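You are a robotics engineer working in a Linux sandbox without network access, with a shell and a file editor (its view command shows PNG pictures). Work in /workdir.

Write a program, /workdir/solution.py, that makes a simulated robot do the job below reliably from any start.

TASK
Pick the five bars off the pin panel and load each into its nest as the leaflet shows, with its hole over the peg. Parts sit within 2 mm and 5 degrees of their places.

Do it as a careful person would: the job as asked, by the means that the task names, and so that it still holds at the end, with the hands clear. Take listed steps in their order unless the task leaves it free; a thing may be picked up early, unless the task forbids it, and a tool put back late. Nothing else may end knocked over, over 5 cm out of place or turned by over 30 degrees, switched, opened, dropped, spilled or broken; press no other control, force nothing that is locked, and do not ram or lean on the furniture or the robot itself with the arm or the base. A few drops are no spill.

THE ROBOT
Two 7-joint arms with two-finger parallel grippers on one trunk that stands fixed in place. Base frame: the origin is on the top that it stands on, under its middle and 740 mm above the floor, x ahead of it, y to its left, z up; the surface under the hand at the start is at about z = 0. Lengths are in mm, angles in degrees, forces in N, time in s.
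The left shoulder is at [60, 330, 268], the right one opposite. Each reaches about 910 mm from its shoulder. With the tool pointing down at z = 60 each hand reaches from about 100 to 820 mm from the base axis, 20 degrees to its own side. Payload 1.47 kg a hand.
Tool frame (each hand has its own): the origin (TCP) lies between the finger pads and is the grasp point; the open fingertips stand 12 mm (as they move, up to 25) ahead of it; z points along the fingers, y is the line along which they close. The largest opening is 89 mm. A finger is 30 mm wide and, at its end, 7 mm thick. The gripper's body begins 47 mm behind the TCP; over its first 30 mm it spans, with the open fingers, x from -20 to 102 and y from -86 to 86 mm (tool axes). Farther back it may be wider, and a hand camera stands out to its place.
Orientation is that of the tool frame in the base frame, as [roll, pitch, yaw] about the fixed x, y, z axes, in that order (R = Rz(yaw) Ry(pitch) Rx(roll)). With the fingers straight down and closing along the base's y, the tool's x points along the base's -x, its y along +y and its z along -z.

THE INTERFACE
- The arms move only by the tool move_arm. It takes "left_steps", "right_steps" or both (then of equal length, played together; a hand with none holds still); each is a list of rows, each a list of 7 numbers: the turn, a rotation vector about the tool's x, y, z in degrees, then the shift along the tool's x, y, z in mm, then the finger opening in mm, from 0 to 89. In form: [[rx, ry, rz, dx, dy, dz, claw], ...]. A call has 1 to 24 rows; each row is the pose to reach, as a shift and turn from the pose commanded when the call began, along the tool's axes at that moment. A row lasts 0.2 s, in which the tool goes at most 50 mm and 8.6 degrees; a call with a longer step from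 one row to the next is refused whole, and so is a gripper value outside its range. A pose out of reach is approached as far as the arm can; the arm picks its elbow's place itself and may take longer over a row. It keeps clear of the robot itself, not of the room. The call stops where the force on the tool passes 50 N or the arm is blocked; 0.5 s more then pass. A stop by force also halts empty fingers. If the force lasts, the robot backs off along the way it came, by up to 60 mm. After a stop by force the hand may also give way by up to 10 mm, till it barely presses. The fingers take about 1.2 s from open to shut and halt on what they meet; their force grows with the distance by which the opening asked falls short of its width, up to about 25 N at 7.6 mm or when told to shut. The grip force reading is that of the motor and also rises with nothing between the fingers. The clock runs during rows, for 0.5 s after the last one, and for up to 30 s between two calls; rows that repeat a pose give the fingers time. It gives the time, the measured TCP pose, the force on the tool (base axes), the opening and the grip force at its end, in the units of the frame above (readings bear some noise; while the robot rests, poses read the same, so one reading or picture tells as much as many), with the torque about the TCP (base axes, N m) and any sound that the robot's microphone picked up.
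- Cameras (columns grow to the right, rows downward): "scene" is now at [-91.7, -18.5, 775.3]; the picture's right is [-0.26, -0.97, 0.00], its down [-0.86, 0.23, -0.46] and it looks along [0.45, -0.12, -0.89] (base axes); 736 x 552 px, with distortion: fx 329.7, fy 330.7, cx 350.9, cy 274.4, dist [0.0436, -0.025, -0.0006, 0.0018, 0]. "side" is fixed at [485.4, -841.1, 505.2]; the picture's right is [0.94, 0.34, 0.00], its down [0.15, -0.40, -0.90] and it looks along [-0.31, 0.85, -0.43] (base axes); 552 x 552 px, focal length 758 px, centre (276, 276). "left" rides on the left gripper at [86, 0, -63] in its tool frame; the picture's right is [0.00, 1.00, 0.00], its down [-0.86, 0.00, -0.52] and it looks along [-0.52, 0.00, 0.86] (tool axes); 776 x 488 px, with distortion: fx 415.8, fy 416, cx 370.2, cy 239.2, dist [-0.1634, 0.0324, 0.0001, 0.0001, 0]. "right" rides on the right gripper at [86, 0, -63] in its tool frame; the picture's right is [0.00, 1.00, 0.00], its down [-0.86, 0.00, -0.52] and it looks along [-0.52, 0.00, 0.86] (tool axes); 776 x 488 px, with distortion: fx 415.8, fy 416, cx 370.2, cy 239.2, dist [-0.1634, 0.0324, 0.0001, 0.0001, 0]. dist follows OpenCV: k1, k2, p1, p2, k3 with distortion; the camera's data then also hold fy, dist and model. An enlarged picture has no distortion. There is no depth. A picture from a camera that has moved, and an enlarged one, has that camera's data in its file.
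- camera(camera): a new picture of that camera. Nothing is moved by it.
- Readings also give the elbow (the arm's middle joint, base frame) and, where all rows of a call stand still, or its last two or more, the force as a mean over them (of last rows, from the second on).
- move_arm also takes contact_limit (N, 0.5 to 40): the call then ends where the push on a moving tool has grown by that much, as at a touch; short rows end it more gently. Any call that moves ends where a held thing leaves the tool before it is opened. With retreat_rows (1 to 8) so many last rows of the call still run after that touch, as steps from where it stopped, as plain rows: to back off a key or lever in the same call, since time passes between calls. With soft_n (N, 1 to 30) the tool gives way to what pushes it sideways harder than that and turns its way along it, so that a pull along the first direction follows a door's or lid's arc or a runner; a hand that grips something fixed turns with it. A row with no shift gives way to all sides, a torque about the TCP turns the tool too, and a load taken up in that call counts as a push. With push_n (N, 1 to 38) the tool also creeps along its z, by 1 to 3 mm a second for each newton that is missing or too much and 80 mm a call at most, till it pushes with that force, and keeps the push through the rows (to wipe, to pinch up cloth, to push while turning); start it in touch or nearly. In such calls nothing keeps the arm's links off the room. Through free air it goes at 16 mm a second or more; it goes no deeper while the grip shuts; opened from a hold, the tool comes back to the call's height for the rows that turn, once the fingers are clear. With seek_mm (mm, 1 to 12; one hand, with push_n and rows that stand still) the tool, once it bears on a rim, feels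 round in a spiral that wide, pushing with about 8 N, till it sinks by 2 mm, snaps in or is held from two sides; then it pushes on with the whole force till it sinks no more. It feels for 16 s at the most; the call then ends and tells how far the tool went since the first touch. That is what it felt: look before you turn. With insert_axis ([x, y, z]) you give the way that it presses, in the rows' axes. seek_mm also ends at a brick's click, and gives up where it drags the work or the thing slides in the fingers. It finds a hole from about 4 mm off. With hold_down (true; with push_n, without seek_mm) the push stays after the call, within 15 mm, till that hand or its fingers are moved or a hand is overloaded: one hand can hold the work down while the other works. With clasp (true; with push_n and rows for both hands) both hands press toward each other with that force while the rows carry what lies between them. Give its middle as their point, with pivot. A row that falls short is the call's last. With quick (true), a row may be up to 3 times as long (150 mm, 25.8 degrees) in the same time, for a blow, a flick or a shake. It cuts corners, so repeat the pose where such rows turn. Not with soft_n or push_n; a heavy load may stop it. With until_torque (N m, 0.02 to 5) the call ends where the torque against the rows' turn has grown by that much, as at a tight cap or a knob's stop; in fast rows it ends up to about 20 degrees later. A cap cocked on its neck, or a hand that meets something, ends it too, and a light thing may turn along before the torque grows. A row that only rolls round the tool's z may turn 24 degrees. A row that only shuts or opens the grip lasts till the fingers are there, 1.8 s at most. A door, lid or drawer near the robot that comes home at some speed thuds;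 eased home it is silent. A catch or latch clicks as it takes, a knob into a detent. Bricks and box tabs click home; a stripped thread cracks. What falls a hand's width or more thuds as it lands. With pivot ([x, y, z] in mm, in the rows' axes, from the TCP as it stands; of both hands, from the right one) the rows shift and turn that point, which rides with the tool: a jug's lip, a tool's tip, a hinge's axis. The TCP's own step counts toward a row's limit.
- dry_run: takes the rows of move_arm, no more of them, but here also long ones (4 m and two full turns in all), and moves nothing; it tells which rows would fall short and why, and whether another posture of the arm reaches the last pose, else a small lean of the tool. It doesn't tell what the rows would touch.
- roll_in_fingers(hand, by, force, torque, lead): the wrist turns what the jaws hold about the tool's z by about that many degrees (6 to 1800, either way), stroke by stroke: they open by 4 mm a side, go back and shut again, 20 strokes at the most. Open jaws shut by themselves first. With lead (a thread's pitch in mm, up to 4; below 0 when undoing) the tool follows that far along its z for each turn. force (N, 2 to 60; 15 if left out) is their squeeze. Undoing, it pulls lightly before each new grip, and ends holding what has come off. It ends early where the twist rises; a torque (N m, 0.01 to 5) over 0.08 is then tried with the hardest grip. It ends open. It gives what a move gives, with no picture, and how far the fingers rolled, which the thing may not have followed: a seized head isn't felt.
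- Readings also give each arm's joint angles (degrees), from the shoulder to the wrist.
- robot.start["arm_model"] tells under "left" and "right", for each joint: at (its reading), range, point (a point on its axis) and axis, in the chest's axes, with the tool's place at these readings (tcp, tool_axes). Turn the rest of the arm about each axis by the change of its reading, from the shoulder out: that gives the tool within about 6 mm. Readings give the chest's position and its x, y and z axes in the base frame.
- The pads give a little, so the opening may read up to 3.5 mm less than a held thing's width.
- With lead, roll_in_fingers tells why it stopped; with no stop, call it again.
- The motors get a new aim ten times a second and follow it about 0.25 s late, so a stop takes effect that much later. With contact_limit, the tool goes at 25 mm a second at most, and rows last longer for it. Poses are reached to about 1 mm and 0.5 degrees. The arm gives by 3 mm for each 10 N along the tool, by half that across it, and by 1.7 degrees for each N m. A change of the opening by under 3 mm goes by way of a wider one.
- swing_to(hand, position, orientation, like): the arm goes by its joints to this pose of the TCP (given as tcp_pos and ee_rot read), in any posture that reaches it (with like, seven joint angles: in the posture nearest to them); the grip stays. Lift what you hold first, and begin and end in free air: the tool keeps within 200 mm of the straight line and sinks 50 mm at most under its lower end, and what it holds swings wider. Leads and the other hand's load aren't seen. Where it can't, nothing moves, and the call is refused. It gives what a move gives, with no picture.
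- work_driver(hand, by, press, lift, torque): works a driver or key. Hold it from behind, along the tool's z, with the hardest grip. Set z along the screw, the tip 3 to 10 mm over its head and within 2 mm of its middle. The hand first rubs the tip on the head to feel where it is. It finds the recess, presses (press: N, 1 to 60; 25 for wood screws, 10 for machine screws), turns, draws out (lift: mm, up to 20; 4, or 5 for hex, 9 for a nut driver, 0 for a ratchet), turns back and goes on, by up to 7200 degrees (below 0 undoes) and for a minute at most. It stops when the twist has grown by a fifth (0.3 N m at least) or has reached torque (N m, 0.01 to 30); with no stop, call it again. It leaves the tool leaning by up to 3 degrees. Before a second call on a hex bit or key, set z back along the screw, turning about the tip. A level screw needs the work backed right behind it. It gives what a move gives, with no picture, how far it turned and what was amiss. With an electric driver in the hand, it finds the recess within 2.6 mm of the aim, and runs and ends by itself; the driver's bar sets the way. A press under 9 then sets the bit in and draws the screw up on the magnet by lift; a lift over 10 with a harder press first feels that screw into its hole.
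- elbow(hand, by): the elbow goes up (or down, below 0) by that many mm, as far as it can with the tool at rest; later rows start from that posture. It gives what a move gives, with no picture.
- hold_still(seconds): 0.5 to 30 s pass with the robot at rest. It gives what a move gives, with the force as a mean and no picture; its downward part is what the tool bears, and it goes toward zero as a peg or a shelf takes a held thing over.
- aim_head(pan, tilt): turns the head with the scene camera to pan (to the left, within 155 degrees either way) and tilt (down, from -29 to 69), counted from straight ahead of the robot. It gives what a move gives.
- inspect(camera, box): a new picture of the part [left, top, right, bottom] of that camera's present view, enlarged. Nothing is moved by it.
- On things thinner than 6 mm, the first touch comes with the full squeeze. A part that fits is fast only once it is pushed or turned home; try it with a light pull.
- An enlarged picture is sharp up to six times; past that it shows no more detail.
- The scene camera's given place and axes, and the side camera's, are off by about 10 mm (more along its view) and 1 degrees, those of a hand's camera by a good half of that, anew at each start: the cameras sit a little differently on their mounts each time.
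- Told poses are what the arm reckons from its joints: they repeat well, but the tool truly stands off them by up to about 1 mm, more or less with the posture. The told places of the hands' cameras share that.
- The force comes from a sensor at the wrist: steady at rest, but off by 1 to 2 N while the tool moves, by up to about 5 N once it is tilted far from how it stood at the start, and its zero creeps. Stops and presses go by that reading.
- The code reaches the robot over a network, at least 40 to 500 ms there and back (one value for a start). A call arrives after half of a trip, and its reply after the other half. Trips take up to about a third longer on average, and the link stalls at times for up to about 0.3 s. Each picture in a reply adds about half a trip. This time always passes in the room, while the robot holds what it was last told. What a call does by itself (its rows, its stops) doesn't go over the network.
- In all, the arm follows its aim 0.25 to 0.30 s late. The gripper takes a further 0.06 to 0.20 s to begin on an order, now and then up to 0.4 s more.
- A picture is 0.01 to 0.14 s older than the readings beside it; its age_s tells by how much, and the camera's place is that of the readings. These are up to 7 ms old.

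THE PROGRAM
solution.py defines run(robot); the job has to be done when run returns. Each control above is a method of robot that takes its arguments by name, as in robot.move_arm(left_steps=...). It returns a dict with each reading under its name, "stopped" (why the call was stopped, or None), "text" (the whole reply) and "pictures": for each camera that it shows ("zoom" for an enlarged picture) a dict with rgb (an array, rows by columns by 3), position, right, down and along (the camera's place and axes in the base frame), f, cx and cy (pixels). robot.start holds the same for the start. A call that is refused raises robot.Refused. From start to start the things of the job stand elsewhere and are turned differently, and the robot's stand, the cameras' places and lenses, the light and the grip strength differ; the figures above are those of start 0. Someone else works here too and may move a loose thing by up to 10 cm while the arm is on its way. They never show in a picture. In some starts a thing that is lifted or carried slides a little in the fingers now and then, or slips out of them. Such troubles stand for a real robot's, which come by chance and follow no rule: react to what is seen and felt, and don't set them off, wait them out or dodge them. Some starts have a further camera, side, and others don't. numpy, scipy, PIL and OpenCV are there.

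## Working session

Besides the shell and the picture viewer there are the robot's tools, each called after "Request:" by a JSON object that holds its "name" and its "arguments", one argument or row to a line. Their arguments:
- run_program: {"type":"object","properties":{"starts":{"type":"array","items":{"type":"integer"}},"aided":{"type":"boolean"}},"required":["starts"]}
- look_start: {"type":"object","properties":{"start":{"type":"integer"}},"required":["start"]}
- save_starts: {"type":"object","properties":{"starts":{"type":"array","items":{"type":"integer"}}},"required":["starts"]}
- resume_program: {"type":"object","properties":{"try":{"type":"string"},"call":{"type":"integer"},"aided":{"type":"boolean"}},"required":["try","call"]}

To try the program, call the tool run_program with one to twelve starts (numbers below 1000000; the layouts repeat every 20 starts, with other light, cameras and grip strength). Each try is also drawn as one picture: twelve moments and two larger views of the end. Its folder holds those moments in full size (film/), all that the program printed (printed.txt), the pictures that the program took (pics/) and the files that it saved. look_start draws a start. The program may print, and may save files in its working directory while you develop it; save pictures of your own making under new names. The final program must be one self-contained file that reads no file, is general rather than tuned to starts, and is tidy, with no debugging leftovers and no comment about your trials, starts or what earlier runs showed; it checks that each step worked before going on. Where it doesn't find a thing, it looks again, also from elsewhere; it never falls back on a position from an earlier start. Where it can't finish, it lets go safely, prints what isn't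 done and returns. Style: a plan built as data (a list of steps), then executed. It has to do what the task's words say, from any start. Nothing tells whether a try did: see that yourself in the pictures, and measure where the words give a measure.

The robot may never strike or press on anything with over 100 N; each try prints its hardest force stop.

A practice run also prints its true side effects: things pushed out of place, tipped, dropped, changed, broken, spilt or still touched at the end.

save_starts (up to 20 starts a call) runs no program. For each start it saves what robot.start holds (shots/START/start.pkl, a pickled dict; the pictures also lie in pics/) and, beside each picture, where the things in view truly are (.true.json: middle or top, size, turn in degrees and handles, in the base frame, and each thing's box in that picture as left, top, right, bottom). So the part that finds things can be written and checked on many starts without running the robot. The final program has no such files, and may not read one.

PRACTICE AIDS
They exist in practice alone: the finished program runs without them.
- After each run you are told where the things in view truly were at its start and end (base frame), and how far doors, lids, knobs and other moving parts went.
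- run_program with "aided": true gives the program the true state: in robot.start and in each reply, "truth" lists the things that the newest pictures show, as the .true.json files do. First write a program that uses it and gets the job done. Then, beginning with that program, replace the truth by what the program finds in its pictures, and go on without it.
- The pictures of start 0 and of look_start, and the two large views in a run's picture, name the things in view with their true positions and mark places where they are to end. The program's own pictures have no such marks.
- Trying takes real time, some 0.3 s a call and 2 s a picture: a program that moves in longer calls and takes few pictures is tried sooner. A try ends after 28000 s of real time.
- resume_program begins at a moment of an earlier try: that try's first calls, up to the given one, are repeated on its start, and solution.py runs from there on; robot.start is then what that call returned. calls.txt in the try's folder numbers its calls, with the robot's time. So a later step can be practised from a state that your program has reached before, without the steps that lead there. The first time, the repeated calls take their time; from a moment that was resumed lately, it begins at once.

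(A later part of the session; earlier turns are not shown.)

```bash
cd /workdir; cat src/50_bench.py src/60_arm.py
```

```text
# ---------------------------------------------------------------- what is known of the bench

class Bench:
    """The poses of the parts and bars, and how the hand camera truly sits on the tool."""

    TOOL_SLACK = np.array([0.4, 0.4, 0.4, 0.08, 0.08, 0.08])
    MOUNT_SLACK = np.array([6.0, 6.0, 6.0, 0.8, 0.8, 0.8])
    PART_SLACK = np.array([50.0, 50.0, 0.5, 10.0])

    def __init__(self):
        self.parts, self.bars = {}, {}
        self.mount_error = np.zeros(6)
        self.survey, self.spoilt = [], []
        self.head_pan = 0.0
        self.white = np.ones(3)

    @property
    def mount(self):
        return CAMERA @ small(self.mount_error)

    @property
    def fixed_parts(self):
        return {name: pose for name, pose in self.parts.items() if name != "leaflet"}

    def tie(self, view):
        """Correct a hand picture's pose by the marks in it."""
        view.heights = self.heights
        view.sightings = sight_marks(view, self.fixed_parts, disc=3, screw=2)
        self.adjust([view], [])

    def calibrate(self, view):
        """Add a hand picture to the survey, and fit the mount and the parts' poses to all of its pictures."""
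        self.survey.append(view)
        found = find_parts(view)
        seeming = {name: found[name] if name in found and np.linalg.norm(between(pose, found[name])) < 48 else pose
                   for name, pose in self.fixed_parts.items()}
        view.sightings = sight_marks(view, seeming, disc=22)
        self.adjust(self.survey, list(seeming))
        for each in self.survey:
            each.mask_fingers(self.mount)
            each.sightings = sight_marks(each, self.fixed_parts, disc=3, screw=2.5)
        self.adjust(self.survey, list(seeming))

    def adjust(self, views, free_parts):
        """Bundle adjustment of the views' poses and, if parts are free, of those and the mount."""
        shared = 6 + 4 * len(free_parts) if free_parts else 0
        start = np.concatenate(([self.mount_error] if shared else [])
                               + [np.r_[self.parts[n][:3, 3], heading(self.parts[n])] for n in free_parts]
                               + [view.slack for view in views])
        part_start = start[6:shared].reshape(-1, 4) * [1, 1, 0, 1]

        def unpack(x):
            placed = x[6:shared].reshape(-1, 4)
            parts = {**self.parts, **{n: frame(p[:3], p[3]) for n, p in zip(free_parts, placed)}}
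            return (x[:6] if shared else self.mount_error), placed, parts, x[shared:].reshape(-1, 6)

        def misfit(x):
            error, placed, parts, slacks = unpack(x)
            mount = CAMERA @ small(error)
            terms = [error / self.MOUNT_SLACK, (placed - part_start) / self.PART_SLACK, slacks / self.TOOL_SLACK]
            for view, slack in zip(views, slacks):
                if view.sightings:
                    points = [put(parts[name], point) for name, point, _ in view.sightings]
                    off = view.pixels(points, view.tool @ small(slack) @ mount) - [s[2] for s in view.sightings]
                    terms.append(off / 0.25 / (1 + (off / 0.5) ** 2) ** 0.25)
            return np.concatenate([term.ravel() for term in terms])

        self.mount_error, _, self.parts, slacks = unpack(least_squares(misfit, start, x_scale="jac", max_nfev=30).x)
        for view, slack in zip(views, slacks):
            view.slack, view.pose = slack, view.tool @ small(slack) @ self.mount

    def is_calibrated(self):
        """Whether the survey has seen each part from end to end, and from either side one of them."""
        def spans(name, sides):
            ys = [point[1] for view in self.survey for part, point, _ in view.sightings
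                  if part == name and np.sign(view.tool[:3, 0] @ self.parts[name][:3, 0]) in sides]
            return len(ys) >= 7 and min(ys) < -100 and max(ys) > 100

        return (all(spans(name, (-1, 1)) for name in self.fixed_parts)
                and all(any(spans(name, [side]) for name in self.fixed_parts) for side in (-1, 1)))

    def fit_leaflet(self, view):
        """Set the leaflet's pose by its printed discs in this view; False if too few of them show."""
        for reach in (10, 3):
            sightings = sight_marks(view, {"leaflet": self.parts["leaflet"]}, disc=reach)
            if len(sightings) < 6:
                return False
            points, pixels = (np.array([s[k] for s in sightings]) for k in (1, 2))
            pose = self.parts["leaflet"]
            fit = least_squares(lambda x: (view.pixels(put(frame((*x[:2], 0), x[2]), points)) - pixels).ravel(),
                                [*pose[:2, 3], heading(pose)], loss="soft_l1")
            self.parts["leaflet"] = frame((*fit.x[:2], 0), fit.x[2])
        return True

    def read_plan(self, view):
        """The nest of each colour, from the leaflet's drawing of the loaded fixture; None if it is unclear."""
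        sheet, strips = self.parts["leaflet"] @ SHEET, []
        for y in PLAN_Y:
            pixel = sight_mark(view, sheet @ frame((PLAN_DISC_X, y, 0)), LEAFLET.marks[0], 4)
            strips.append(plane(sheet @ frame((PLAN_BAR_X, y, 0)), 8, 1.5, 0.5))
            if pixel is None or not view.shows(strips[-1]).all():
                return None
        paper = put(self.parts["leaflet"], LEAFLET.light)
        white = 0.75 * np.median(view.colours(paper)[view.shows(paper)], axis=0)
        plan = match_colours([colour_misfits([view], strip, white) for strip in strips], list(LOOKS))
        return plan if len(plan) == len(LOOKS) else None

    def missing(self):
        return [colour for colour in LOOKS if colour not in self.bars]

    def find_bars(self, views, middle, radius):
        """Note the missing bars that plainly show near a place. Returns the doubtful finds, the best first."""
        def promise(score, view, guess):
            misfits = colour_misfits([view], top_strip(guess), self.white)
            return score - 5 * max(0.25, min(misfits[colour] for colour in colours)) - 1.5 * self.on_rim(view, guess)

        colours, tried, sure, doubtful = self.missing(), [], [], []
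        guesses = [(score, view, guess) for view, top in product(views, (10, 36)) if colours
                   for score, guess in bar_guesses(view, (*middle[:2], top), radius)]
        for _, view, guess in sorted(guesses, key=lambda guess: -promise(*guess))[:40 * len(colours)]:
            if len(tried) == 7 + len(colours) or len(self.identify(views, sure)) == len(colours):
                break
            starts = [] if self.is_taken(guess, sure, view) else self.starts(views, view, guess)
            if not starts or any(np.all(np.abs(local(bar, starts[0][:3, 3])) < (10, 3, 4)) for bar in tried):
                continue
            tried.append(starts[0])
            bars = sorted((face_up(settle_bar(views, bar)) for bar in starts), key=lambda bar: -quality(views, bar))
            bars = [bar for bar in bars if self.may_be_bar(views, bar) and not self.is_taken(bar, sure)]
            sure += [bar for bar in bars if shows_hole(views, bar) and support(views, bar) > 0.9][:1]
            doubtful += bars
        self.note(views, sure)
        doubtful = [bar for bar in doubtful if self.identify(views, [bar])]
        doubtful.sort(key=lambda bar: -quality(views, bar))
        return [bar for k, bar in enumerate(doubtful) if not self.is_taken(bar, doubtful[:k])]

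    def on_rim(self, view, guess):
        """The share of a guess's length that has a part on one side and the bench on the other, as a view shows it."""
        beside = view.pixels(put(guess, lattice(np.linspace(-30, 30, 7), [-10, 10], [BAR_HALF[2]])))
        on_part = np.any([self.heights(view.at_height(beside, z)) > z for z in (1, 12, 23)], axis=0).reshape(7, 2)
        return np.mean(on_part[:, 0] != on_part[:, 1])

    def identify(self, views, bars):
        """Which of these bars has each of the missing colours."""
        misfits = [colour_misfits(views, top_strip(bar), self.white) for bar in bars]
        return {colour: bars[k] for colour, k in match_colours(misfits, self.missing()).items()}

    def note(self, views, bars):
        self.bars.update(self.identify(views, [self.rested(views, bar) for bar in bars]))

    def starts(self, views, view, guess):
        """For each roll the best pose that lies on the things and looks like the guess in one view; the best first."""
        best = {}
        for roll, bar, changes in postures(view.pose[:3, 3], guess):
            changes = changes[self.could_lie(changed(bar, changes, BAR_HULL[::5]), 5)]
            if len(changes):
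                bar, changes = bar @ small(changes.mean(0)), changes - changes.mean(0)
                merits = merit(views, bar, changes, 1.2) * steadiness(bar)
                if merits.max() > best.get(roll, [12])[0]:
                    best[roll] = merits.max(), bar @ small(changes[merits.argmax()])
        return [bar for _, bar in sorted(best.values(), key=lambda start: -start[0])]

    def may_be_bar(self, views, bar):
        """Whether the views show a bar's outline and hole at a pose, or a new outline that has not often misled."""
        outline = support(views, bar)
        if outline < 0.6 or not is_plain(views, bar):
            return False
        if outline > 0.7 and shows_hole(views, bar):
            return self.could_lie(put(bar, BAR_HULL), 3 if outline < 0.9 else 8)
        failures = sum(np.linalg.norm(put(tool, (0, 0, fingertip(0))) - bar[:3, 3]) < 35 for tool, _ in self.spoilt)
        return (failures < 4 and merit(views, bar)[0] > 25 and support(self.survey, bar) < 0.45
                and self.could_lie(put(bar, BAR_HULL), 4))

    def rested(self, views, bar):
        """A fitted bar's pose, laid exactly level if its face or side lies about on one of the levels under it."""
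        on_side = np.round(bar[2, 1])
        levels = self.heights(put(bar, BAR_HULL), -1.5) + BAR_HALF[1 if on_side else 2]
        height = levels[np.abs(levels - bar[2, 3]).argmin()]
        if abs(height - bar[2, 3]) < 2.5 and abs(bar[2, 0]) < 0.05 and abs(bar[2, 2 if on_side else 1]) < 0.2:
            return track_bar(views, frame((*bar[:2, 3], height), heading(bar), roll=90 * on_side))
        return polish_bar(views, bar, CLOSE)

    def is_taken(self, pose, found, view=None):
        """Whether a pose lies along a bar that is known already, or seems to in a view."""
        for bar in [*self.bars.values(), *found]:
            ends = put(pose, [[-25, 0, 0], [25, 0, 0]])
            if view is not None:
                ends = view.at_height(view.pixels(ends), bar[2, 3])
            if np.all(np.abs(local(frame(bar[:3, 3], heading(bar)), ends)[:, :2]) < (60, 8)):
                return True
        return False

    def could_lie(self, hulls, slack):
        """Whether bars with these hull points would be neither sunk in the parts nor afloat above the things."""
        sunk = (self.heights(hulls, -2) - hulls[..., 2]).max(-1)
        afloat = (hulls[..., 2] - self.heights(hulls, slack, self.bars.values())).min(-1)
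        return (sunk < slack) & (afloat < slack)

    def nest(self, number):
        return self.parts["fixture"] @ frame((0, STATIONS[number], NEST_FLOOR + BAR_HALF[2]))

    def free_cradles(self, colour):
        """The poses in which a bar could be laid on the panel's rests."""
        cradles = [self.parts["panel"] @ frame((x, y, REST_TOP + BAR_HALF[2]), yaw)
                   for x, y, yaw in product((0, -5, 5), STATIONS, (0, 180))]
        taken = np.reshape([put(bar, BAR_HULL) for bar in self.others(colour)], (-1, 3))
        return [cradle for cradle in cradles if not np.all(np.abs(local(cradle, taken)[:, :2]) < (39, 9), axis=1).any()]

    def others(self, colour):
        return [bar for other, bar in self.bars.items() if other != colour]

    def heights(self, points, margin=0.0, bars=()):
        """How high the parts and these bars reach under some points, if each is grown sideways by margin."""
        groups = [(pose, PARTS[name].blocks) for name, pose in self.parts.items()]
        groups.append((frame(yaw=self.head_pan), MAST_BLOCKS))
        for bar in bars:
            half_y, half_z = np.abs(bar[2, [2, 1]]) @ [[6.5, 3], [3, 6.5]]
            slope, run = bar[2, 0], np.sqrt(1 - bar[2, 0] ** 2)
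            slices = [(x * run, 0, 7, half_y, half_z + x * slope + 7 * abs(slope)) for x in range(-28, 29, 14)]
            groups.append((frame(bar[:3, 3], heading(bar)), slices))
        top = np.zeros(points.shape[:-1])
        for pose, blocks in groups:
            x, y, _ = np.moveaxis(local(pose, points), -1, 0)
            left, right, near, far = y.max() + margin, y.min() - margin, x.min() - margin, x.max() + margin
            for at_x, at_y, half_x, half_y, height in blocks:
                if near - half_x < at_x < far + half_x and right - half_y < at_y < left + half_y:
                    inside = (np.abs(x - at_x) < half_x + margin) & (np.abs(y - at_y) < half_y + margin)
                    top[inside] = np.maximum(top[inside], pose[2, 3] + height)
        if "leaflet" in self.parts:
            x, y, _ = np.moveaxis(local(self.parts["leaflet"], points), -1, 0)
            slope = np.minimum((x + margin) / np.tan(np.radians(SHEET_LEAN)), SHEET_HEIGHT)
            behind = (np.abs(y) < SHEET_HALF_WIDTH + margin) & (x < 200 + margin)
            top = np.where(behind, np.maximum(top, slope), top)
        return top

    def headroom(self, tools, points, margin, without=None):
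        """For each tool pose, the least height of these tool points over the things."""
        tools = np.asarray(tools)
        placed = points @ tools[:, :3, :3].transpose(0, 2, 1) + tools[:, None, :3, 3]
        return (placed[..., 2] - self.heights(placed, margin, self.others(without))).min(1)


# ---------------------------------------------------------------- moving

def tool_yaw(pose):
    return np.degrees(np.arctan2(-pose[..., 0, 1], pose[..., 1, 1]))


def in_rows(start, poses, step, turn=7.0):
    """These poses with enough others between them that no row is longer than step or turn."""
    rows = []
    for pose in poses:
        change = between(start, pose)
        count = max(1, int(np.ceil(max(np.linalg.norm(change[:3]) / step, np.linalg.norm(change[3:]) / turn) - 1e-6)))
        rows += [start @ small(change * k / count) for k in range(1, count + 1)]
        start = pose
    return rows


def arc(start, end, turn):
    """Poses along the straight line from start to end, while the tool turns by turn about the vertical."""
    level = [frame(yaw=-tool_yaw(pose)) @ pose for pose in (start, end)]
    tilt = between(*level) * [0, 0, 0, 1, 1, 1]
    shift = end[:3, 3] - start[:3, 3]
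    count = int(np.ceil(max(np.linalg.norm(shift) / 28, np.hypot(turn, np.linalg.norm(tilt)) / 6.5, 1)))
    poses = []
    for share in np.arange(1, count + 1) / count:
        pose = frame(yaw=tool_yaw(start) + turn * share) @ level[0] @ small(tilt * share)
        pose[:3, 3] = start[:3, 3] + shift * share
        poses.append(pose)
    return poses


class Arm:
    """One arm. pose is where the tool reads; aim is where it was last told to be."""

    def __init__(self, robot, side):
        self.robot, self.side = robot, side
        self.base = np.add(robot.start["arm_model"][side]["point"][0], robot.start["chest position"])
        self.read(robot.start)
        self.aim, self.opening = self.pose, self.gap

    def read(self, reply):
        self.pose = frame(reply[self.side + "_tcp_pos"], *reply[self.side + "_ee_rot"][::-1])
        self.gap = reply[self.side + "_finger_gap"]
        self.joints = reply[self.side + "_joint angles"]

    def steps(self, poses):
        rows, before = [], np.zeros(3)
        for pose in poses:
            shift, turn = np.split(between(self.aim, pose), 2)
            before = min(turn, turn - 360 * unit(turn), key=lambda way: np.linalg.norm(way - before))
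            rows.append(np.r_[before, shift, self.opening].tolist())
        return {self.side + "_steps": rows}

    def move(self, poses, step=30.0, **options):
        """Go through the poses. Returns None, or why the robot stopped the move."""
        rows = in_rows(self.aim, poses, step)
        for first in range(0, len(rows), 24):
            batch = rows[first:first + 24]
            reply = self.robot.move_arm(**self.steps(batch), **options)
            self.read(reply)
            off = between(batch[-1], self.pose)
            if reply["stopped"] or np.linalg.norm(off[:3]) > 4 or np.linalg.norm(off[3:]) > 2:
                self.aim = self.pose
                if reply["stopped"]:
                    return reply["stopped"]
                raise OutOfReach("the arm fell short")
            self.aim = batch[-1] @ small(0.15 * off)
        return None

    def grip(self, opening):
        self.opening = opening
        self.move([self.aim])

    def trim(self):
        """Count the next shifts from where the tool reads."""
        self.aim = frame(self.pose[:3, 3] - self.aim[:3, 3]) @ self.aim

    def reaches(self, rows):
        try:
            return "every row is in reach" in self.robot.dry_run(**self.steps(rows))["text"]
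        except self.robot.Refused:
            return False

    def raise_elbow(self):
        """Bring the elbow up again if it has sunk toward the side where it brings the arm against the trunk."""
        if self.joints[2] > 10:
            with suppress(self.robot.Refused):
                self.read(self.robot.elbow(hand=self.side, by=150))
                self.aim = self.pose

    def swing(self, pose):
        """Go to a pose by the joints, into the posture with the elbow up. False if the arm cannot."""
        angles = Rotation.from_matrix(pose[:3, :3]).as_euler("xyz", degrees=True)
        upright = [float(self.bearing(pose)), -20, 0, 120, 0, 80, float(self.twist(pose))]
        try:
            reply = self.robot.swing_to(hand=self.side, position=pose[:3, 3].tolist(),
                                        orientation=angles.tolist(), like=upright)
        except self.robot.Refused:
            return False
        self.read(reply)
        self.aim = self.pose
        return not reply["stopped"]

    def wrist_offset(self, pose):
        """Where the wrist stands from the arm's base, seen from above."""
        return pose[..., :2, 3] - WRIST_BEHIND * pose[..., :2, 2] - self.base[:2]

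    def bearing(self, pose):
        return np.angle(self.wrist_offset(pose) @ [1, 1j], deg=True)

    def twist(self, pose):
        """The last joint's angle at a pose, with the elbow up."""
        return wrap(self.bearing(pose) - tool_yaw(pose) + 180)

    def is_easy(self, poses, strained=False):
        """Which poses keep the wrist clear of the shoulder, and the elbow and last joint clear of their ends."""
        to_wrist = poses[:, :3, 3] - WRIST_BEHIND * poses[:, :3, 2] - self.base
        along = np.sum(to_wrist * poses[:, :3, 2], axis=1)
        span = np.hypot(np.sqrt(np.sum(to_wrist ** 2, axis=1) - along ** 2) - WRIST_OFFSET, along)
        slack = 14 if strained else 6
        return ((np.linalg.norm(to_wrist[:, :2], axis=1) > WRIST_ROOM - slack) & (span > TIGHTEST_FOLD - 16 * strained)
                & (np.abs(self.twist(poses)) < EASY_TWIST + slack))

    def untwisted(self, pose):
        """The pose, turned about the vertical as far as it takes to keep the last joint from its end."""
        excess = self.twist(pose) - np.clip(self.twist(pose), -EASY_TWIST, EASY_TWIST)
        return frame(pose[:3, 3], excess) @ frame(-pose[:3, 3]) @ pose

    def eased(self, pose, room=WRIST_ROOM, share=1.0):
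        """The pose, tipped about the TCP as far as it takes to keep the wrist from the shoulder."""
        out = self.wrist_offset(pose)
        lack = np.clip((room - np.linalg.norm(out)) / WRIST_BEHIND, 0, 0.6)
        tip = small(np.r_[0, 0, 0, unit(np.array([-out[1], out[0], 0])) * np.degrees(np.arcsin(lack)) * share])
        eased = tip @ pose
        eased[:3, 3] = pose[:3, 3]
        return eased

    def turn_to(self, pose):
        """The turn about the vertical that leads to a pose without passing the last joint's end."""
        turn = wrap(tool_yaw(pose) - tool_yaw(self.aim))
        last_joint = self.joints[6] + wrap(self.bearing(pose) - self.bearing(self.aim)) - turn
        return turn + 360 * np.round((last_joint - self.twist(pose)) / 360)
```

```bash
cd /workdir; cat src/40_bars.py; cat dev/t53.py dev/t45.py dev/ed.py dev/mkres.sh dev/build.sh dev/final.sh
```

```text
# ---------------------------------------------------------------- bars in pictures

HALF_TURN = frame(yaw=180)
# How far off the guess of a bar's pose may be: along and about its x, y and z.
ROUGH, CLOSE, HELD = (3, 1.5, 2, 12, 5, 2), (1.2, 0.8, 1, 4, 2, 1), (0.06, 0.3, 0.4, 0.5, 0.6, 0.4)
SLIDES = np.array([(0, 0, -sunk, 0, pitch, 0) for sunk, pitch in product(np.arange(-2, 10, 0.5), range(-20, 21))])
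AROUND = np.pad(lattice(np.arange(-5, 5.1, 0.25), np.arange(-3, 3.1, 0.25), [0]), ((0, 0), (0, 3)))
PLAIN_TOP = lattice(np.arange(-32.5, 21, 1.5), np.linspace(-3.6, 3.6, 4), [BAR_HALF[2]]).reshape(-1, 4, 3)
# Against the panel's grey: the logarithms of red and of blue over green, and the share of its brightness.
LOOKS = {"red": (1.05, -0.08, 0.45), "brass": (0.15, -0.65, 0.8), "blue": (-0.58, 0.65, 0.45),
         "black": (-0.03, 0.03, 0.33), "steel": (-0.04, 0.0, 1.0)}


def bar_edges():
    """Short pieces of a bar's edges and of its hole's rims: points, directions, and the faces they part."""
    (half_x, half_y, half_z), (ex, ey, ez) = BAR_HALF, np.eye(3)
    steps, pieces = np.linspace(-1, 1, 4)[:, None], []
    for up in (-1, 1):
        for side in (-1, 1):
            pieces += [((x, side * half_y, up * half_z) + 4.2 * steps * ex, ex, up * ez * 13, side * ey * 6, 1.0)
                       for x in np.linspace(-28.5, 28.5, 6)]
            pieces += [((side * half_x, y, up * half_z) + 2 * steps * ey, ey, up * ez * 13, side * ex * 6, 1.0)
                       for y in (-2.8, 2.8)]
        for angles in np.radians(np.arange(0, 360, 22.5)).reshape(4, 4, 1):
            out, round_ = np.cos(angles) * ex + np.sin(angles) * ey, np.cos(angles) * ey - np.sin(angles) * ex
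            pieces.append(((HOLE_X, 0, up * half_z) + HOLE_RADIUS * out, round_, up * ez * 13, 0 * ez, 0.7))
    return (np.array([p[0] for p in pieces]), np.array([np.broadcast_to(p[1], (4, 3)) for p in pieces]),
            np.array([p[2:4] for p in pieces]), np.array([p[4] for p in pieces]))


EDGE_POINTS, EDGE_WAYS, EDGE_FACES, EDGE_WEIGHTS = bar_edges()
IS_RIM, IS_SIDE = ~EDGE_FACES[:, 1].any(1), EDGE_FACES[:, 1, 1] != 0


def strength(gradient):
    return np.log1p(np.sqrt(np.sum(gradient * gradient, axis=-1)) / 1.5)


def bar_guesses(view, middle, radius):
    """(score, pose) of the bar-like outlines whose top lies at the middle's height, within radius of it."""
    step, size = 1.3, 2 * round((radius + 45) / 1.3) + 1
    grid = plane(frame(middle), radius + 45, radius + 45, step)
    photo = cv2.GaussianBlur(view.colours(grid), (0, 0), 0.6)
    usable = view.shows(grid) & (np.linalg.norm(grid - middle, axis=2) < radius)
    best, best_yaw = np.zeros((2, size, size), np.float32)

    def at(image, *places):
        return [np.roll(image, (-y, -x), (0, 1)) for x, y in places]

    for yaw in np.arange(0, 180, 4):
        turn = cv2.getRotationMatrix2D((size // 2, size // 2), float(yaw), 1)
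        turned = cv2.warpAffine(photo, turn, (size, size))
        along, across = (cv2.Sobel(turned, -1, *order, scale=0.125) for order in ((1, 0), (0, 1)))
        lines = cv2.blur(cv2.dilate(strength(cv2.blur(across, (11, 1))), np.ones((3, 1))), (41, 1))
        spots = cv2.dilate(strength(cv2.blur(turned, (3, 3)) - cv2.blur(turned, (9, 7))), np.ones((3, 3)))
        hole, score = np.maximum(*at(spots, (-21, 0), (21, 0))), 0
        for half, grain in ((5, strength(np.abs(along) + np.abs(across))), (3, strength(1.5 * along))):
            sides = at(lines, (0, -half), (0, half))
            ends = at(cv2.dilate(strength(cv2.blur(along, (1, 2 * half - 3))), np.ones((1, 5))), (-27, 0), (27, 0))
            outline = np.minimum(*sides) + 0.25 * sum(sides) + 0.3 * np.minimum(*ends) + 0.15 * sum(ends)
            score = np.maximum(score, outline + 0.08 * half * hole - 2 * cv2.blur(grain, (35, 2 * half - 5)))
        score = cv2.warpAffine(score, turn, (size, size), flags=cv2.WARP_INVERSE_MAP | cv2.INTER_LINEAR) * usable
        best_yaw[score > best] = yaw
        best = np.maximum(best, score)
    peaks = np.argwhere((best == cv2.dilate(best, np.ones((9, 9)))) & (best > 1.5))
    return [(best[r, c], frame(grid[r, c] - (0, 0, BAR_HALF[2]), best_yaw[r, c])) for r, c in peaks]


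def edge_facing(view, bar):
    """From 0 to 1, how plainly each piece of edge is turned toward a view."""
    toward = unit(local(bar, view.pose[:3, 3]) - EDGE_POINTS.mean(1))
    widest = np.einsum("pfk,pk->pf", EDGE_FACES, toward).max(1) * view.scale(bar[:3, 3])
    return np.clip(widest / 2 - 0.5, 0, 1)


def edge_weights(view, bar):
    """How much each piece of edge counts in a view: nothing if it is turned away or hidden."""
    return EDGE_WEIGHTS * edge_facing(view, bar) * view.sees(put(bar, EDGE_POINTS)).all(1)


def seen_edges(view, bar):
    """Where the rounded edges appear to lie from a view's place, and which of them are the bar's outline."""
    toward = unit(local(bar, view.pose[:3, 3]) - EDGE_POINTS)
    faces = unit(EDGE_FACES)
    outward = faces.sum(1)[:, None]
    grazed = unit(np.cross(EDGE_WAYS, toward))
    grazed *= np.sign(np.sum(grazed * outward, axis=2, keepdims=True))
    outline = np.einsum("pfk,pk->pf", faces, toward[:, 1]).prod(1) < 0
    bulge = np.where(outline[:, None, None], grazed, unit(outward))
    return EDGE_POINTS + EDGE_RADIUS * (bulge - outward), outline


def changed(bar, changes, points):
    """Where points on a bar come to lie with each change of its pose."""
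    turns = Rotation.from_rotvec(changes[:, 3:], degrees=True).as_matrix()
    return put(bar, points.reshape(-1, 3) @ turns.transpose(0, 2, 1) + changes[:, None, :3])


def contrasts(view, bar, changes, points, ways, blur):
    """For each change of a bar's pose, the contrast across these short lines on it, blurred by so many mm."""
    ways = unit(view.pixels(put(bar, points + 0.1 * ways)) - view.pixels(put(bar, points)))
    gradients = view.gradients(view.pixels(changed(bar, changes, points)), blur * view.scale(bar[:3, 3]))
    right, down = (gradient.reshape(len(changes), -1, 4, 3) for gradient in gradients)
    return strength((down * ways[..., :1] - right * ways[..., 1:]).mean(2))


def edge_strengths(view, bar, changes, used, blur):
    return contrasts(view, bar, changes, seen_edges(view, bar)[0][used], EDGE_WAYS[used], blur)


def edge_scores(views, bar, changes, blur, rims=True):
    scores = np.zeros(len(changes))
    for view in views:
        weight = edge_weights(view, bar) * np.where(IS_RIM, rims, np.where(seen_edges(view, bar)[1], 1.2, 0.5))
        if weight.any():
            scores += edge_strengths(view, bar, changes, weight > 0, blur) @ weight[weight > 0]
    return scores


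def fit_bar(views, guess, spread, rims=True):
    """The pose that lays a bar's edges best on the pictures'. spread: how far off the guess may be."""
    random, spread = np.random.default_rng(0), np.asarray(spread, float)
    bar = guess
    scatter = np.diag(spread ** 2)
    for blur, rounds in ((1.2, 5), (0.7, 6), (0.35, 8)):
        so_far, mean = between(guess, bar), np.zeros(6)
        scatter += np.diag(np.minimum(spread, blur * np.array([0.4, 0.4, 0.6, 3, 1.3, 0.8])) ** 2)
        for _ in range(rounds):
            draws = mean + random.standard_normal((250, 6)) @ np.linalg.cholesky(scatter).T
            scores = edge_scores(views, bar, draws, blur, rims) - 0.2 * np.sum(((so_far + draws) / spread) ** 2, axis=1)
            best = draws[np.argsort(-scores)[:25]]
            scatter = 0.25 * scatter + 0.75 * (best - mean).T @ (best - mean) / len(best)
            mean = best.mean(0)
        bar = bar @ small(mean)
    return bar


def edge_sightings(view, bar, reach):
    """For points on a bar's edges: the pixel of the nearest sharp edge, the way across it, and how sure that is."""
    points, outline = seen_edges(view, bar)
    used = ((edge_facing(view, bar) > 0.5)[:, None] & view.sees(put(bar, points))).ravel()
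    points, ways, outline = points.reshape(-1, 3)[used], EDGE_WAYS.reshape(-1, 3)[used], np.repeat(outline, 4)[used]
    scale, pixels = view.scale(bar[:3, 3]), view.pixels(put(bar, points))
    along = view.pixels(put(bar, points + 0.25 * ways)) - pixels
    across = unit(along) @ [[0, 1], [-1, 0]]
    offsets = np.linspace(-1, 1, 31) * max(reach * scale, 2.5)
    grid = (pixels[:, None, None] + along[:, None, None] * np.arange(-2, 3)[:, None, None]
            + across[:, None, None] * offsets[:, None])
    right, down = (gradient.reshape(-1, 5, 31, 3).mean(1) for gradient in view.gradients(grid.reshape(-1, 31, 2), 0.8))
    contrast = np.linalg.norm(right * across[:, None, :1] + down * across[:, None, 1:], axis=2)
    rows, peak = np.arange(len(points)), (contrast * np.hanning(35)[2:-2])[:, 1:-1].argmax(1) + 1
    offset = offsets[peak] + (offsets[1] - offsets[0]) * summit(*(contrast[rows, peak + k] for k in (-1, 0, 1)))
    blur = np.hypot(0.3 + 1.5 / (contrast[rows, peak] + 0.1), np.where(outline, 0.01, 0.15) * scale)
    return points, pixels + across * offset[:, None], across / blur[:, None]


def polish_bar(views, guess, spread):
    """Refine a bar's pose, from within half a mm, by measuring its edges to a fraction of a pixel."""
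    change = np.zeros(6)

    def misfit(change):
        bar = guess @ small(change)
        off = np.concatenate([[]] + [np.sum((view.pixels(put(bar, points)) - pixels) * across, axis=1)
                                     for view, points, pixels, across in sightings])
        return np.r_[change / spread, np.sign(off) * np.sqrt(np.log1p(off * off))]

    for reach in (0.7, 0.45, 0.3):
        so_far = guess @ small(change)
        sightings = [(view, *edge_sightings(view, so_far, reach))
                     for view in views if (edge_weights(view, so_far) > 0.5).any()]
        change = least_squares(misfit, change, x_scale=spread, max_nfev=20).x
    return guess @ small(change)


def best_of(views, bars, changes, blur):
    """Of all these changes to each of these poses, the outcome whose edges show best."""
    scores = np.array([edge_scores(views, bar, changes, blur) for bar in bars])
    which, change = np.unravel_index(scores.argmax(), scores.shape)
    return bars[which] @ small(changes[change])


def merit(views, bar, changes=np.zeros((1, 6)), blur=0.5):
    """For each change of a bar's pose, by how much its edges stand out; missing edges count against it."""
    merits = np.zeros(len(changes))
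    for view in views:
        outline = seen_edges(view, bar)[1]
        weight = edge_weights(view, bar) * np.where(IS_RIM, blur < 1, np.where(outline, 1.2, 0.5))
        if weight.any():
            used = weight > 0
            strengths = np.minimum(edge_strengths(view, bar, changes, used, blur), 2.4)
            merits += (strengths - np.where(outline, 1.0, 0.5)[used]) @ weight[used]
    return merits


def postures(eye, guess):
    """Poses, sloped and rolled in every way, that look like the guess from the eye; each with shifts that do so too."""
    ray = unit(guess[:3, 3] - eye)
    for slope, roll in product(np.tan(np.radians(np.arange(-40, 41, 10))), (0, 45, 90, 135)):
        x, y, z = axis = unit(guess[:3, 0] + slope * ray)
        bar = frame(guess[:3, 3], np.degrees(np.arctan2(y, x)), -np.degrees(np.arcsin(z)), roll)
        heights = np.arange(3, 29, 2.5) if guess[2, 3] < PANEL_TOP else np.arange(24, 60, 2.5)
        shifts = lattice((heights - guess[2, 3]) / ray[2], np.arange(-12, 13, 4), [-2, 0, 2])
        yield roll, bar, np.pad(shifts @ [ray, axis, unit(np.cross(ray, axis))] @ bar[:3, :3], ((0, 0), (0, 3)))


def steadiness(bar):
    """A factor that favours the poses in which bars mostly come to rest: level, and on a face or a side."""
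    return 1 - 0.12 * min(1, 3 * np.abs(bar[2, 1:3]).min()) - 0.06 * min(1, 8 * abs(bar[2, 0]))


def top_strip(bar):
    """Points along the middle of the face of a bar that is most nearly up."""
    return plane(raised(bar, np.abs(bar[2, 1:3]) @ [5.5, 3]), 20, 0, 1.0)


def settle_bar(views, guess):
    """Fit a guess that may be shifted along its length, and may have the hole at either end."""
    bar = fit_bar(views, guess, ROUGH, rims=False)
    slides = np.outer(np.arange(-20, 20.1, 0.5), np.eye(6)[0])
    return fit_bar(views, best_of(views, [bar, bar @ HALF_TURN], slides, 0.7), CLOSE)


def face_up(bar):
    """A bar is alike on both faces: of its two frames, the one whose z points up."""
    return bar if bar[2, 2] >= 0 else bar @ frame(roll=180)


def track_bar(views, bar):
    """Fit a bar that is about where it was: it may have slid and turned, but hardly risen or tipped."""
    upright = np.abs(bar[2, :3])
    spread = np.r_[0.05 + (1.45, 1.15, 1.15) * (1 - upright), 0.1 + 1.1 * upright]
    return polish_bar(views, fit_bar(views, bar, spread), spread)


def fit_held_bar(views, gripped, last):
    """Fit a bar between the fingers, where it can only have sunk and tipped since it was gripped.

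    Its ends and hole should lie on edges, no edge should cross its top, and it most likely sits as it last did.
    """
    moved = np.linalg.norm((SLIDES - between(gripped, last))[:, [2, 4]] / (1, 2), axis=1)
    scores = -1.5 * np.clip(moved - 0.5, 0, 1) - 0.3 * moved
    for view in views:
        weight = EDGE_WEIGHTS * edge_facing(view, gripped) * ~IS_SIDE
        scores += np.minimum(edge_strengths(view, gripped, SLIDES, weight > 0, 0.35), 2) @ weight[weight > 0]
        scores -= 2.6 * contrasts(view, gripped, SLIDES, PLAIN_TOP, np.array([0, 1, 0]), 0.4).max(1)
    return polish_bar(views, fit_bar(views, gripped @ small(SLIDES[scores.argmax()]), HELD), 1.5 * np.array(HELD))


def support(views, bar, pieces=~IS_RIM, fewest=8):
    """The share of these pieces of a bar's outline, as far as in view, at whose top or bottom a picture has an edge."""
    sharp, shown = 0.0, 0.0
    for view in views:
        used = (edge_weights(view, bar) > 0.5) & pieces
        if used.any():
            aside = unit(np.cross([1, 0, 0], local(bar, view.pose[:3, 3]))) + [1, 0, 0]
            on, *beside = edge_strengths(view, bar, np.outer([0, -1.5, 1.5], np.r_[aside, 0, 0, 0]), used, 0.5)
            found = np.zeros(len(used))
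            found[used] = np.clip((on - np.mean(beside, axis=0)) / 0.5, 0, 1)
            sharp += found.reshape(2, -1).max(0).sum()
            shown += used.reshape(2, -1).any(0).sum()
    return sharp / max(shown, fewest)


def hole_evidence(views, bar):
    """How much more the colours vary at the hole's place than at the same place at the other end."""
    ratios = []
    for view in views:
        up = np.sign(local(bar, view.pose[:3, 3])[2]) * BAR_HALF[2]
        grids = [plane(bar @ frame((x, 0, up)), 4, 4, 0.5) for x in (HOLE_X, -HOLE_X)]
        patches = [cv2.GaussianBlur(view.colours(grid), (0, 0), 1.2)[view.shows(grid)] for grid in grids]
        if min(map(len, patches)) > 150 and abs(unit(local(bar, view.pose[:3, 3]))[2]) > 0.25:
            hole, plain = (patch.var(0).sum() + 2 for patch in patches)
            ratios.append(0.5 * np.log(hole / plain))
    return np.mean(ratios) if ratios else 0.0


def hole_miss(views, bar):
    """How far from the hole's place the plainest ring lies, in the worst of the views that show the place."""
    misses = []
    for view in views:
        used = IS_RIM & (edge_weights(view, bar) > 0)
        if used.sum() == 4:
            quarters = edge_strengths(view, bar, AROUND, used, 0.35)
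            misses.append(np.linalg.norm(AROUND[(quarters.min(1) + quarters.mean(1)).argmax()]))
    return max(misses, default=np.inf)


def is_there(views, bar):
    """Whether the pictures show a bar's sides at this pose, and enough of its ends and hole."""
    ends = support(views, bar, ~IS_SIDE, 2)
    return ends > 0.4 and support(views, bar, IS_SIDE) + ends / 4 > 0.7


def shows_hole(views, bar):
    return hole_evidence(views, bar) > 0.6 and min(hole_miss([view], bar) for view in views) < 1


def quality(views, bar):
    """By this, the best of several fits to one thing is chosen."""
    return merit(views, bar)[0] * support(views, bar) * steadiness(bar) * (1.15 if shows_hole(views, bar) else 1)


def is_plain(views, bar):
    """Whether no edge crosses a bar's top between its hole and its far end."""
    strip = top_strip(bar)[0]
    shades = [np.log(view.colours(strip)[view.sees(strip)] + 8) for view in views]
    return max((np.abs(shade[3:] - shade[:-3]).max() for shade in shades if len(shade) > 12), default=1) < 0.27


def colour_misfits(views, strip, white):
    """How unlike each of the bars' colours a strip of points looks. Glare pales, so the fullest view counts."""
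    seen = np.array([(np.median(view.colours(strip)[view.shows(strip)], axis=0) + 1) / white
                     for view in views if view.shows(strip).mean() > 0.3])
    if not len(seen):
        return dict.fromkeys(LOOKS, 9.0)
    tints = np.log(seen[:, [0, 2]] / seen[:, [1]])
    fullest, darkest = tints[np.linalg.norm(tints, axis=1).argmax()], seen.mean(1).min()
    return {colour: np.linalg.norm([*(fullest - tint), 0.5 * np.tanh(np.log(darkest / shade))])
            for colour, (*tint, shade) in LOOKS.items()}


def match_colours(misfits, colours):
    """Which of the seen things each of these colours is, for those that fit any."""
    table = np.array([[misfit[colour] for misfit in misfits] for colour in colours]).reshape(len(colours), len(misfits))
    return {colours[i]: j for i, j in zip(*linear_sum_assignment(np.minimum(table, 0.6) ** 2)) if table[i, j] < 0.55}


from t30 import *
import time,warnings; warnings.simplefilter('ignore')
CL={'A':([0,4,9,11,15,19],(205,75,0),(208,-275,0)),'B':([6,10,12,14,17],(205,-25,0),(207.7,-375,0)),
    'C':([1,2,3,5,7,8,16,18],(162.7,-155.7,45),(412.3,-401.3,45)),'D':([13],(198.2,-120.2,45),(447.6,-365.7,45))}
N={'brass':0,'black':1,'blue':2,'steel':3,'red':4}
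def layout(s):
    _,p,f=next(v for v in CL.values() if s in v[0]); t=truth(s); b=Bench()
    L=t['leaflet']; h=L['yaw']+90
    b.parts={'panel':frame((*p[:2],0),p[2]),'fixture':frame((*f[:2],0),f[2]),'leaflet':frame((*L['centre'][:2],0),h)@frame((-77,0,0))}
    b.head_pan=p[2]
    for c in N:
        x=t[c]; T=frame(x['centre'],x['yaw']+90+(180 if x['tilt']>90 else 0))
        if 3<x['tilt']<90:
            T=min((T@frame(pitch=s_*x['tilt']) for s_ in(1,-1)),key=lambda T:(b.heights(put(T,BAR_HULL),-1)-put(T,BAR_HULL)[:,2]).max())
        b.bars[c]=T
    return b
def play(b,a,rng):
    out=[]
    for rnd in range(3):
        todo=sorted((c for c in N if np.abs(between(b.nest(N[c]),b.bars[c])).max()>1),key=lambda c:-b.bars[c][2,3])
        for c in todo:
            P=Planner(b,a,c,b.nest(N[c])); s=c[:3]+':'
            for k in range(6):
                T=b.bars[c]; tr=P.firm_transfer(T) or P.loose_transfer(T)
                if tr is None:
                    dr=P.drag(T)
                    if dr is None: s+='X'; break
                    b.bars[c]=dr[1]@T; s+='d'; continue
                if tr.goal is None:
                    a.aim=raised(T@tr.grasp,60); ih=np.linalg.inv(tr.grasp); sp=next(P.bare_spots(ih),None)
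                    B=sp@ih; b.bars[c]=frame((*B[:2,3],3),heading(B)); s+='a'; continue
                m=next(m for m in(2.6,1.6,1.4,.9,0) if P.is_clear(np.array([T@tr.grasp,tr.goal@tr.grasp]),tr.opening,m).all())
                if tr.goal is P.nest: b.bars[c]=P.nest; s+='N'+('' if m>1.5 else f'({m})'); break
                b.bars[c]=tr.goal@frame((rng.uniform(-.8,.8),rng.uniform(-.8,.8),0),rng.uniform(-.5,.5)); s+='c'+('' if m>1.5 else f'({m})')
            out.append(s)
    return out
if __name__=='__main__':
    rng=np.random.default_rng(0); a=FA()
    for s in range(20):
        t=time.time(); b=layout(s); print(s,' '.join(play(b,a,rng)),f'{time.time()-t:.0f}s',flush=True)
from fdbg import *
from t30 import FA
import warnings; warnings.simplefilter('ignore')
C={**pickle.load(open('cand0.pkl','rb')),**pickle.load(open('cand1.pkl','rb'))}
a=FA(); n={'brass':0,'black':1,'blue':2,'steel':3,'red':4}
for i,d in enumerate(pickle.load(open('/workdir/dev/fallen2.pkl','rb'))):
    b=Bench(); b.parts=dict(d['parts']); b.head_pan=heading(b.parts['panel']); c=d['colour']
    if d['start']==43: b.parts['leaflet']=b.parts['leaflet']@frame((25,0,0))
    b.bars={k:frame(t['centre'],t['yaw']+90) for k,t in {**d['others'],**d['bars']}.items() if k!=c}
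    T=C[i]['T']
    if d['t']['tilt'] in (0,180): T=frame((*T[:2,3],d['t']['centre'][2]),heading(T))
    if i==29: T=[B for l in C[i]['leads'][:1] for B in l[4]][0]
    b.bars[c]=T; P=Planner(b,a,c,b.nest(n[c])); t=time.time(); tr=P.firm_transfer(T) or P.loose_transfer(T); msg=''
    if tr is None: dr=P.drag(T); msg='DRAG '+str(None if dr is None else between(T,dr[1]@T))
    else:
        msg=f"{put(tr.grasp,[0,0,24.7])} {tr.opening} tilt {np.degrees(np.arccos(-(T@tr.grasp)[2,2])):.0f} -> {None if tr.goal is None else round(tr.goal[2,3])}"
        if tr.goal is None:
            a.aim=raised(T@tr.grasp,60); ih=np.linalg.inv(tr.grasp); s=next(P.bare_spots(ih),None)
            msg+=' spot '+('None' if s is None else desc(s@ih)+' tilt %.0f'%np.degrees(np.arccos(-s[2,2])))
    print(i,c,desc(T),'|',msg,f'{time.time()-t:.0f}s',flush=True)
def sub(path,a,b):
    path='/workdir/src/'+path
    s=open(path).read(); assert s.count(a)==1,(path,a,s.count(a)); open(path,'w').write(s.replace(a,b))
# usage: sh mkres.sh RUN CALL "['steel']" "{}" [maxcalls]
cd /workdir && (cat dev/resume.py; echo "RUN, CALL, COLOURS, SEEN, MAX_CALLS = '$1', $2, $3, $4, ${5:-160}") > dev/_res.py && EXTRA=dev/_res.py sh dev/build.sh
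cd /workdir && cat src/[0-9]*.py $EXTRA dev/tail_rec.py > solution.py && python -c "import ast;ast.parse(open(\"solution.py\").read())"
cd /workdir && cat src/[0-9]*.py > solution.py && python -c "import ast;ast.parse(open('solution.py').read())"
```

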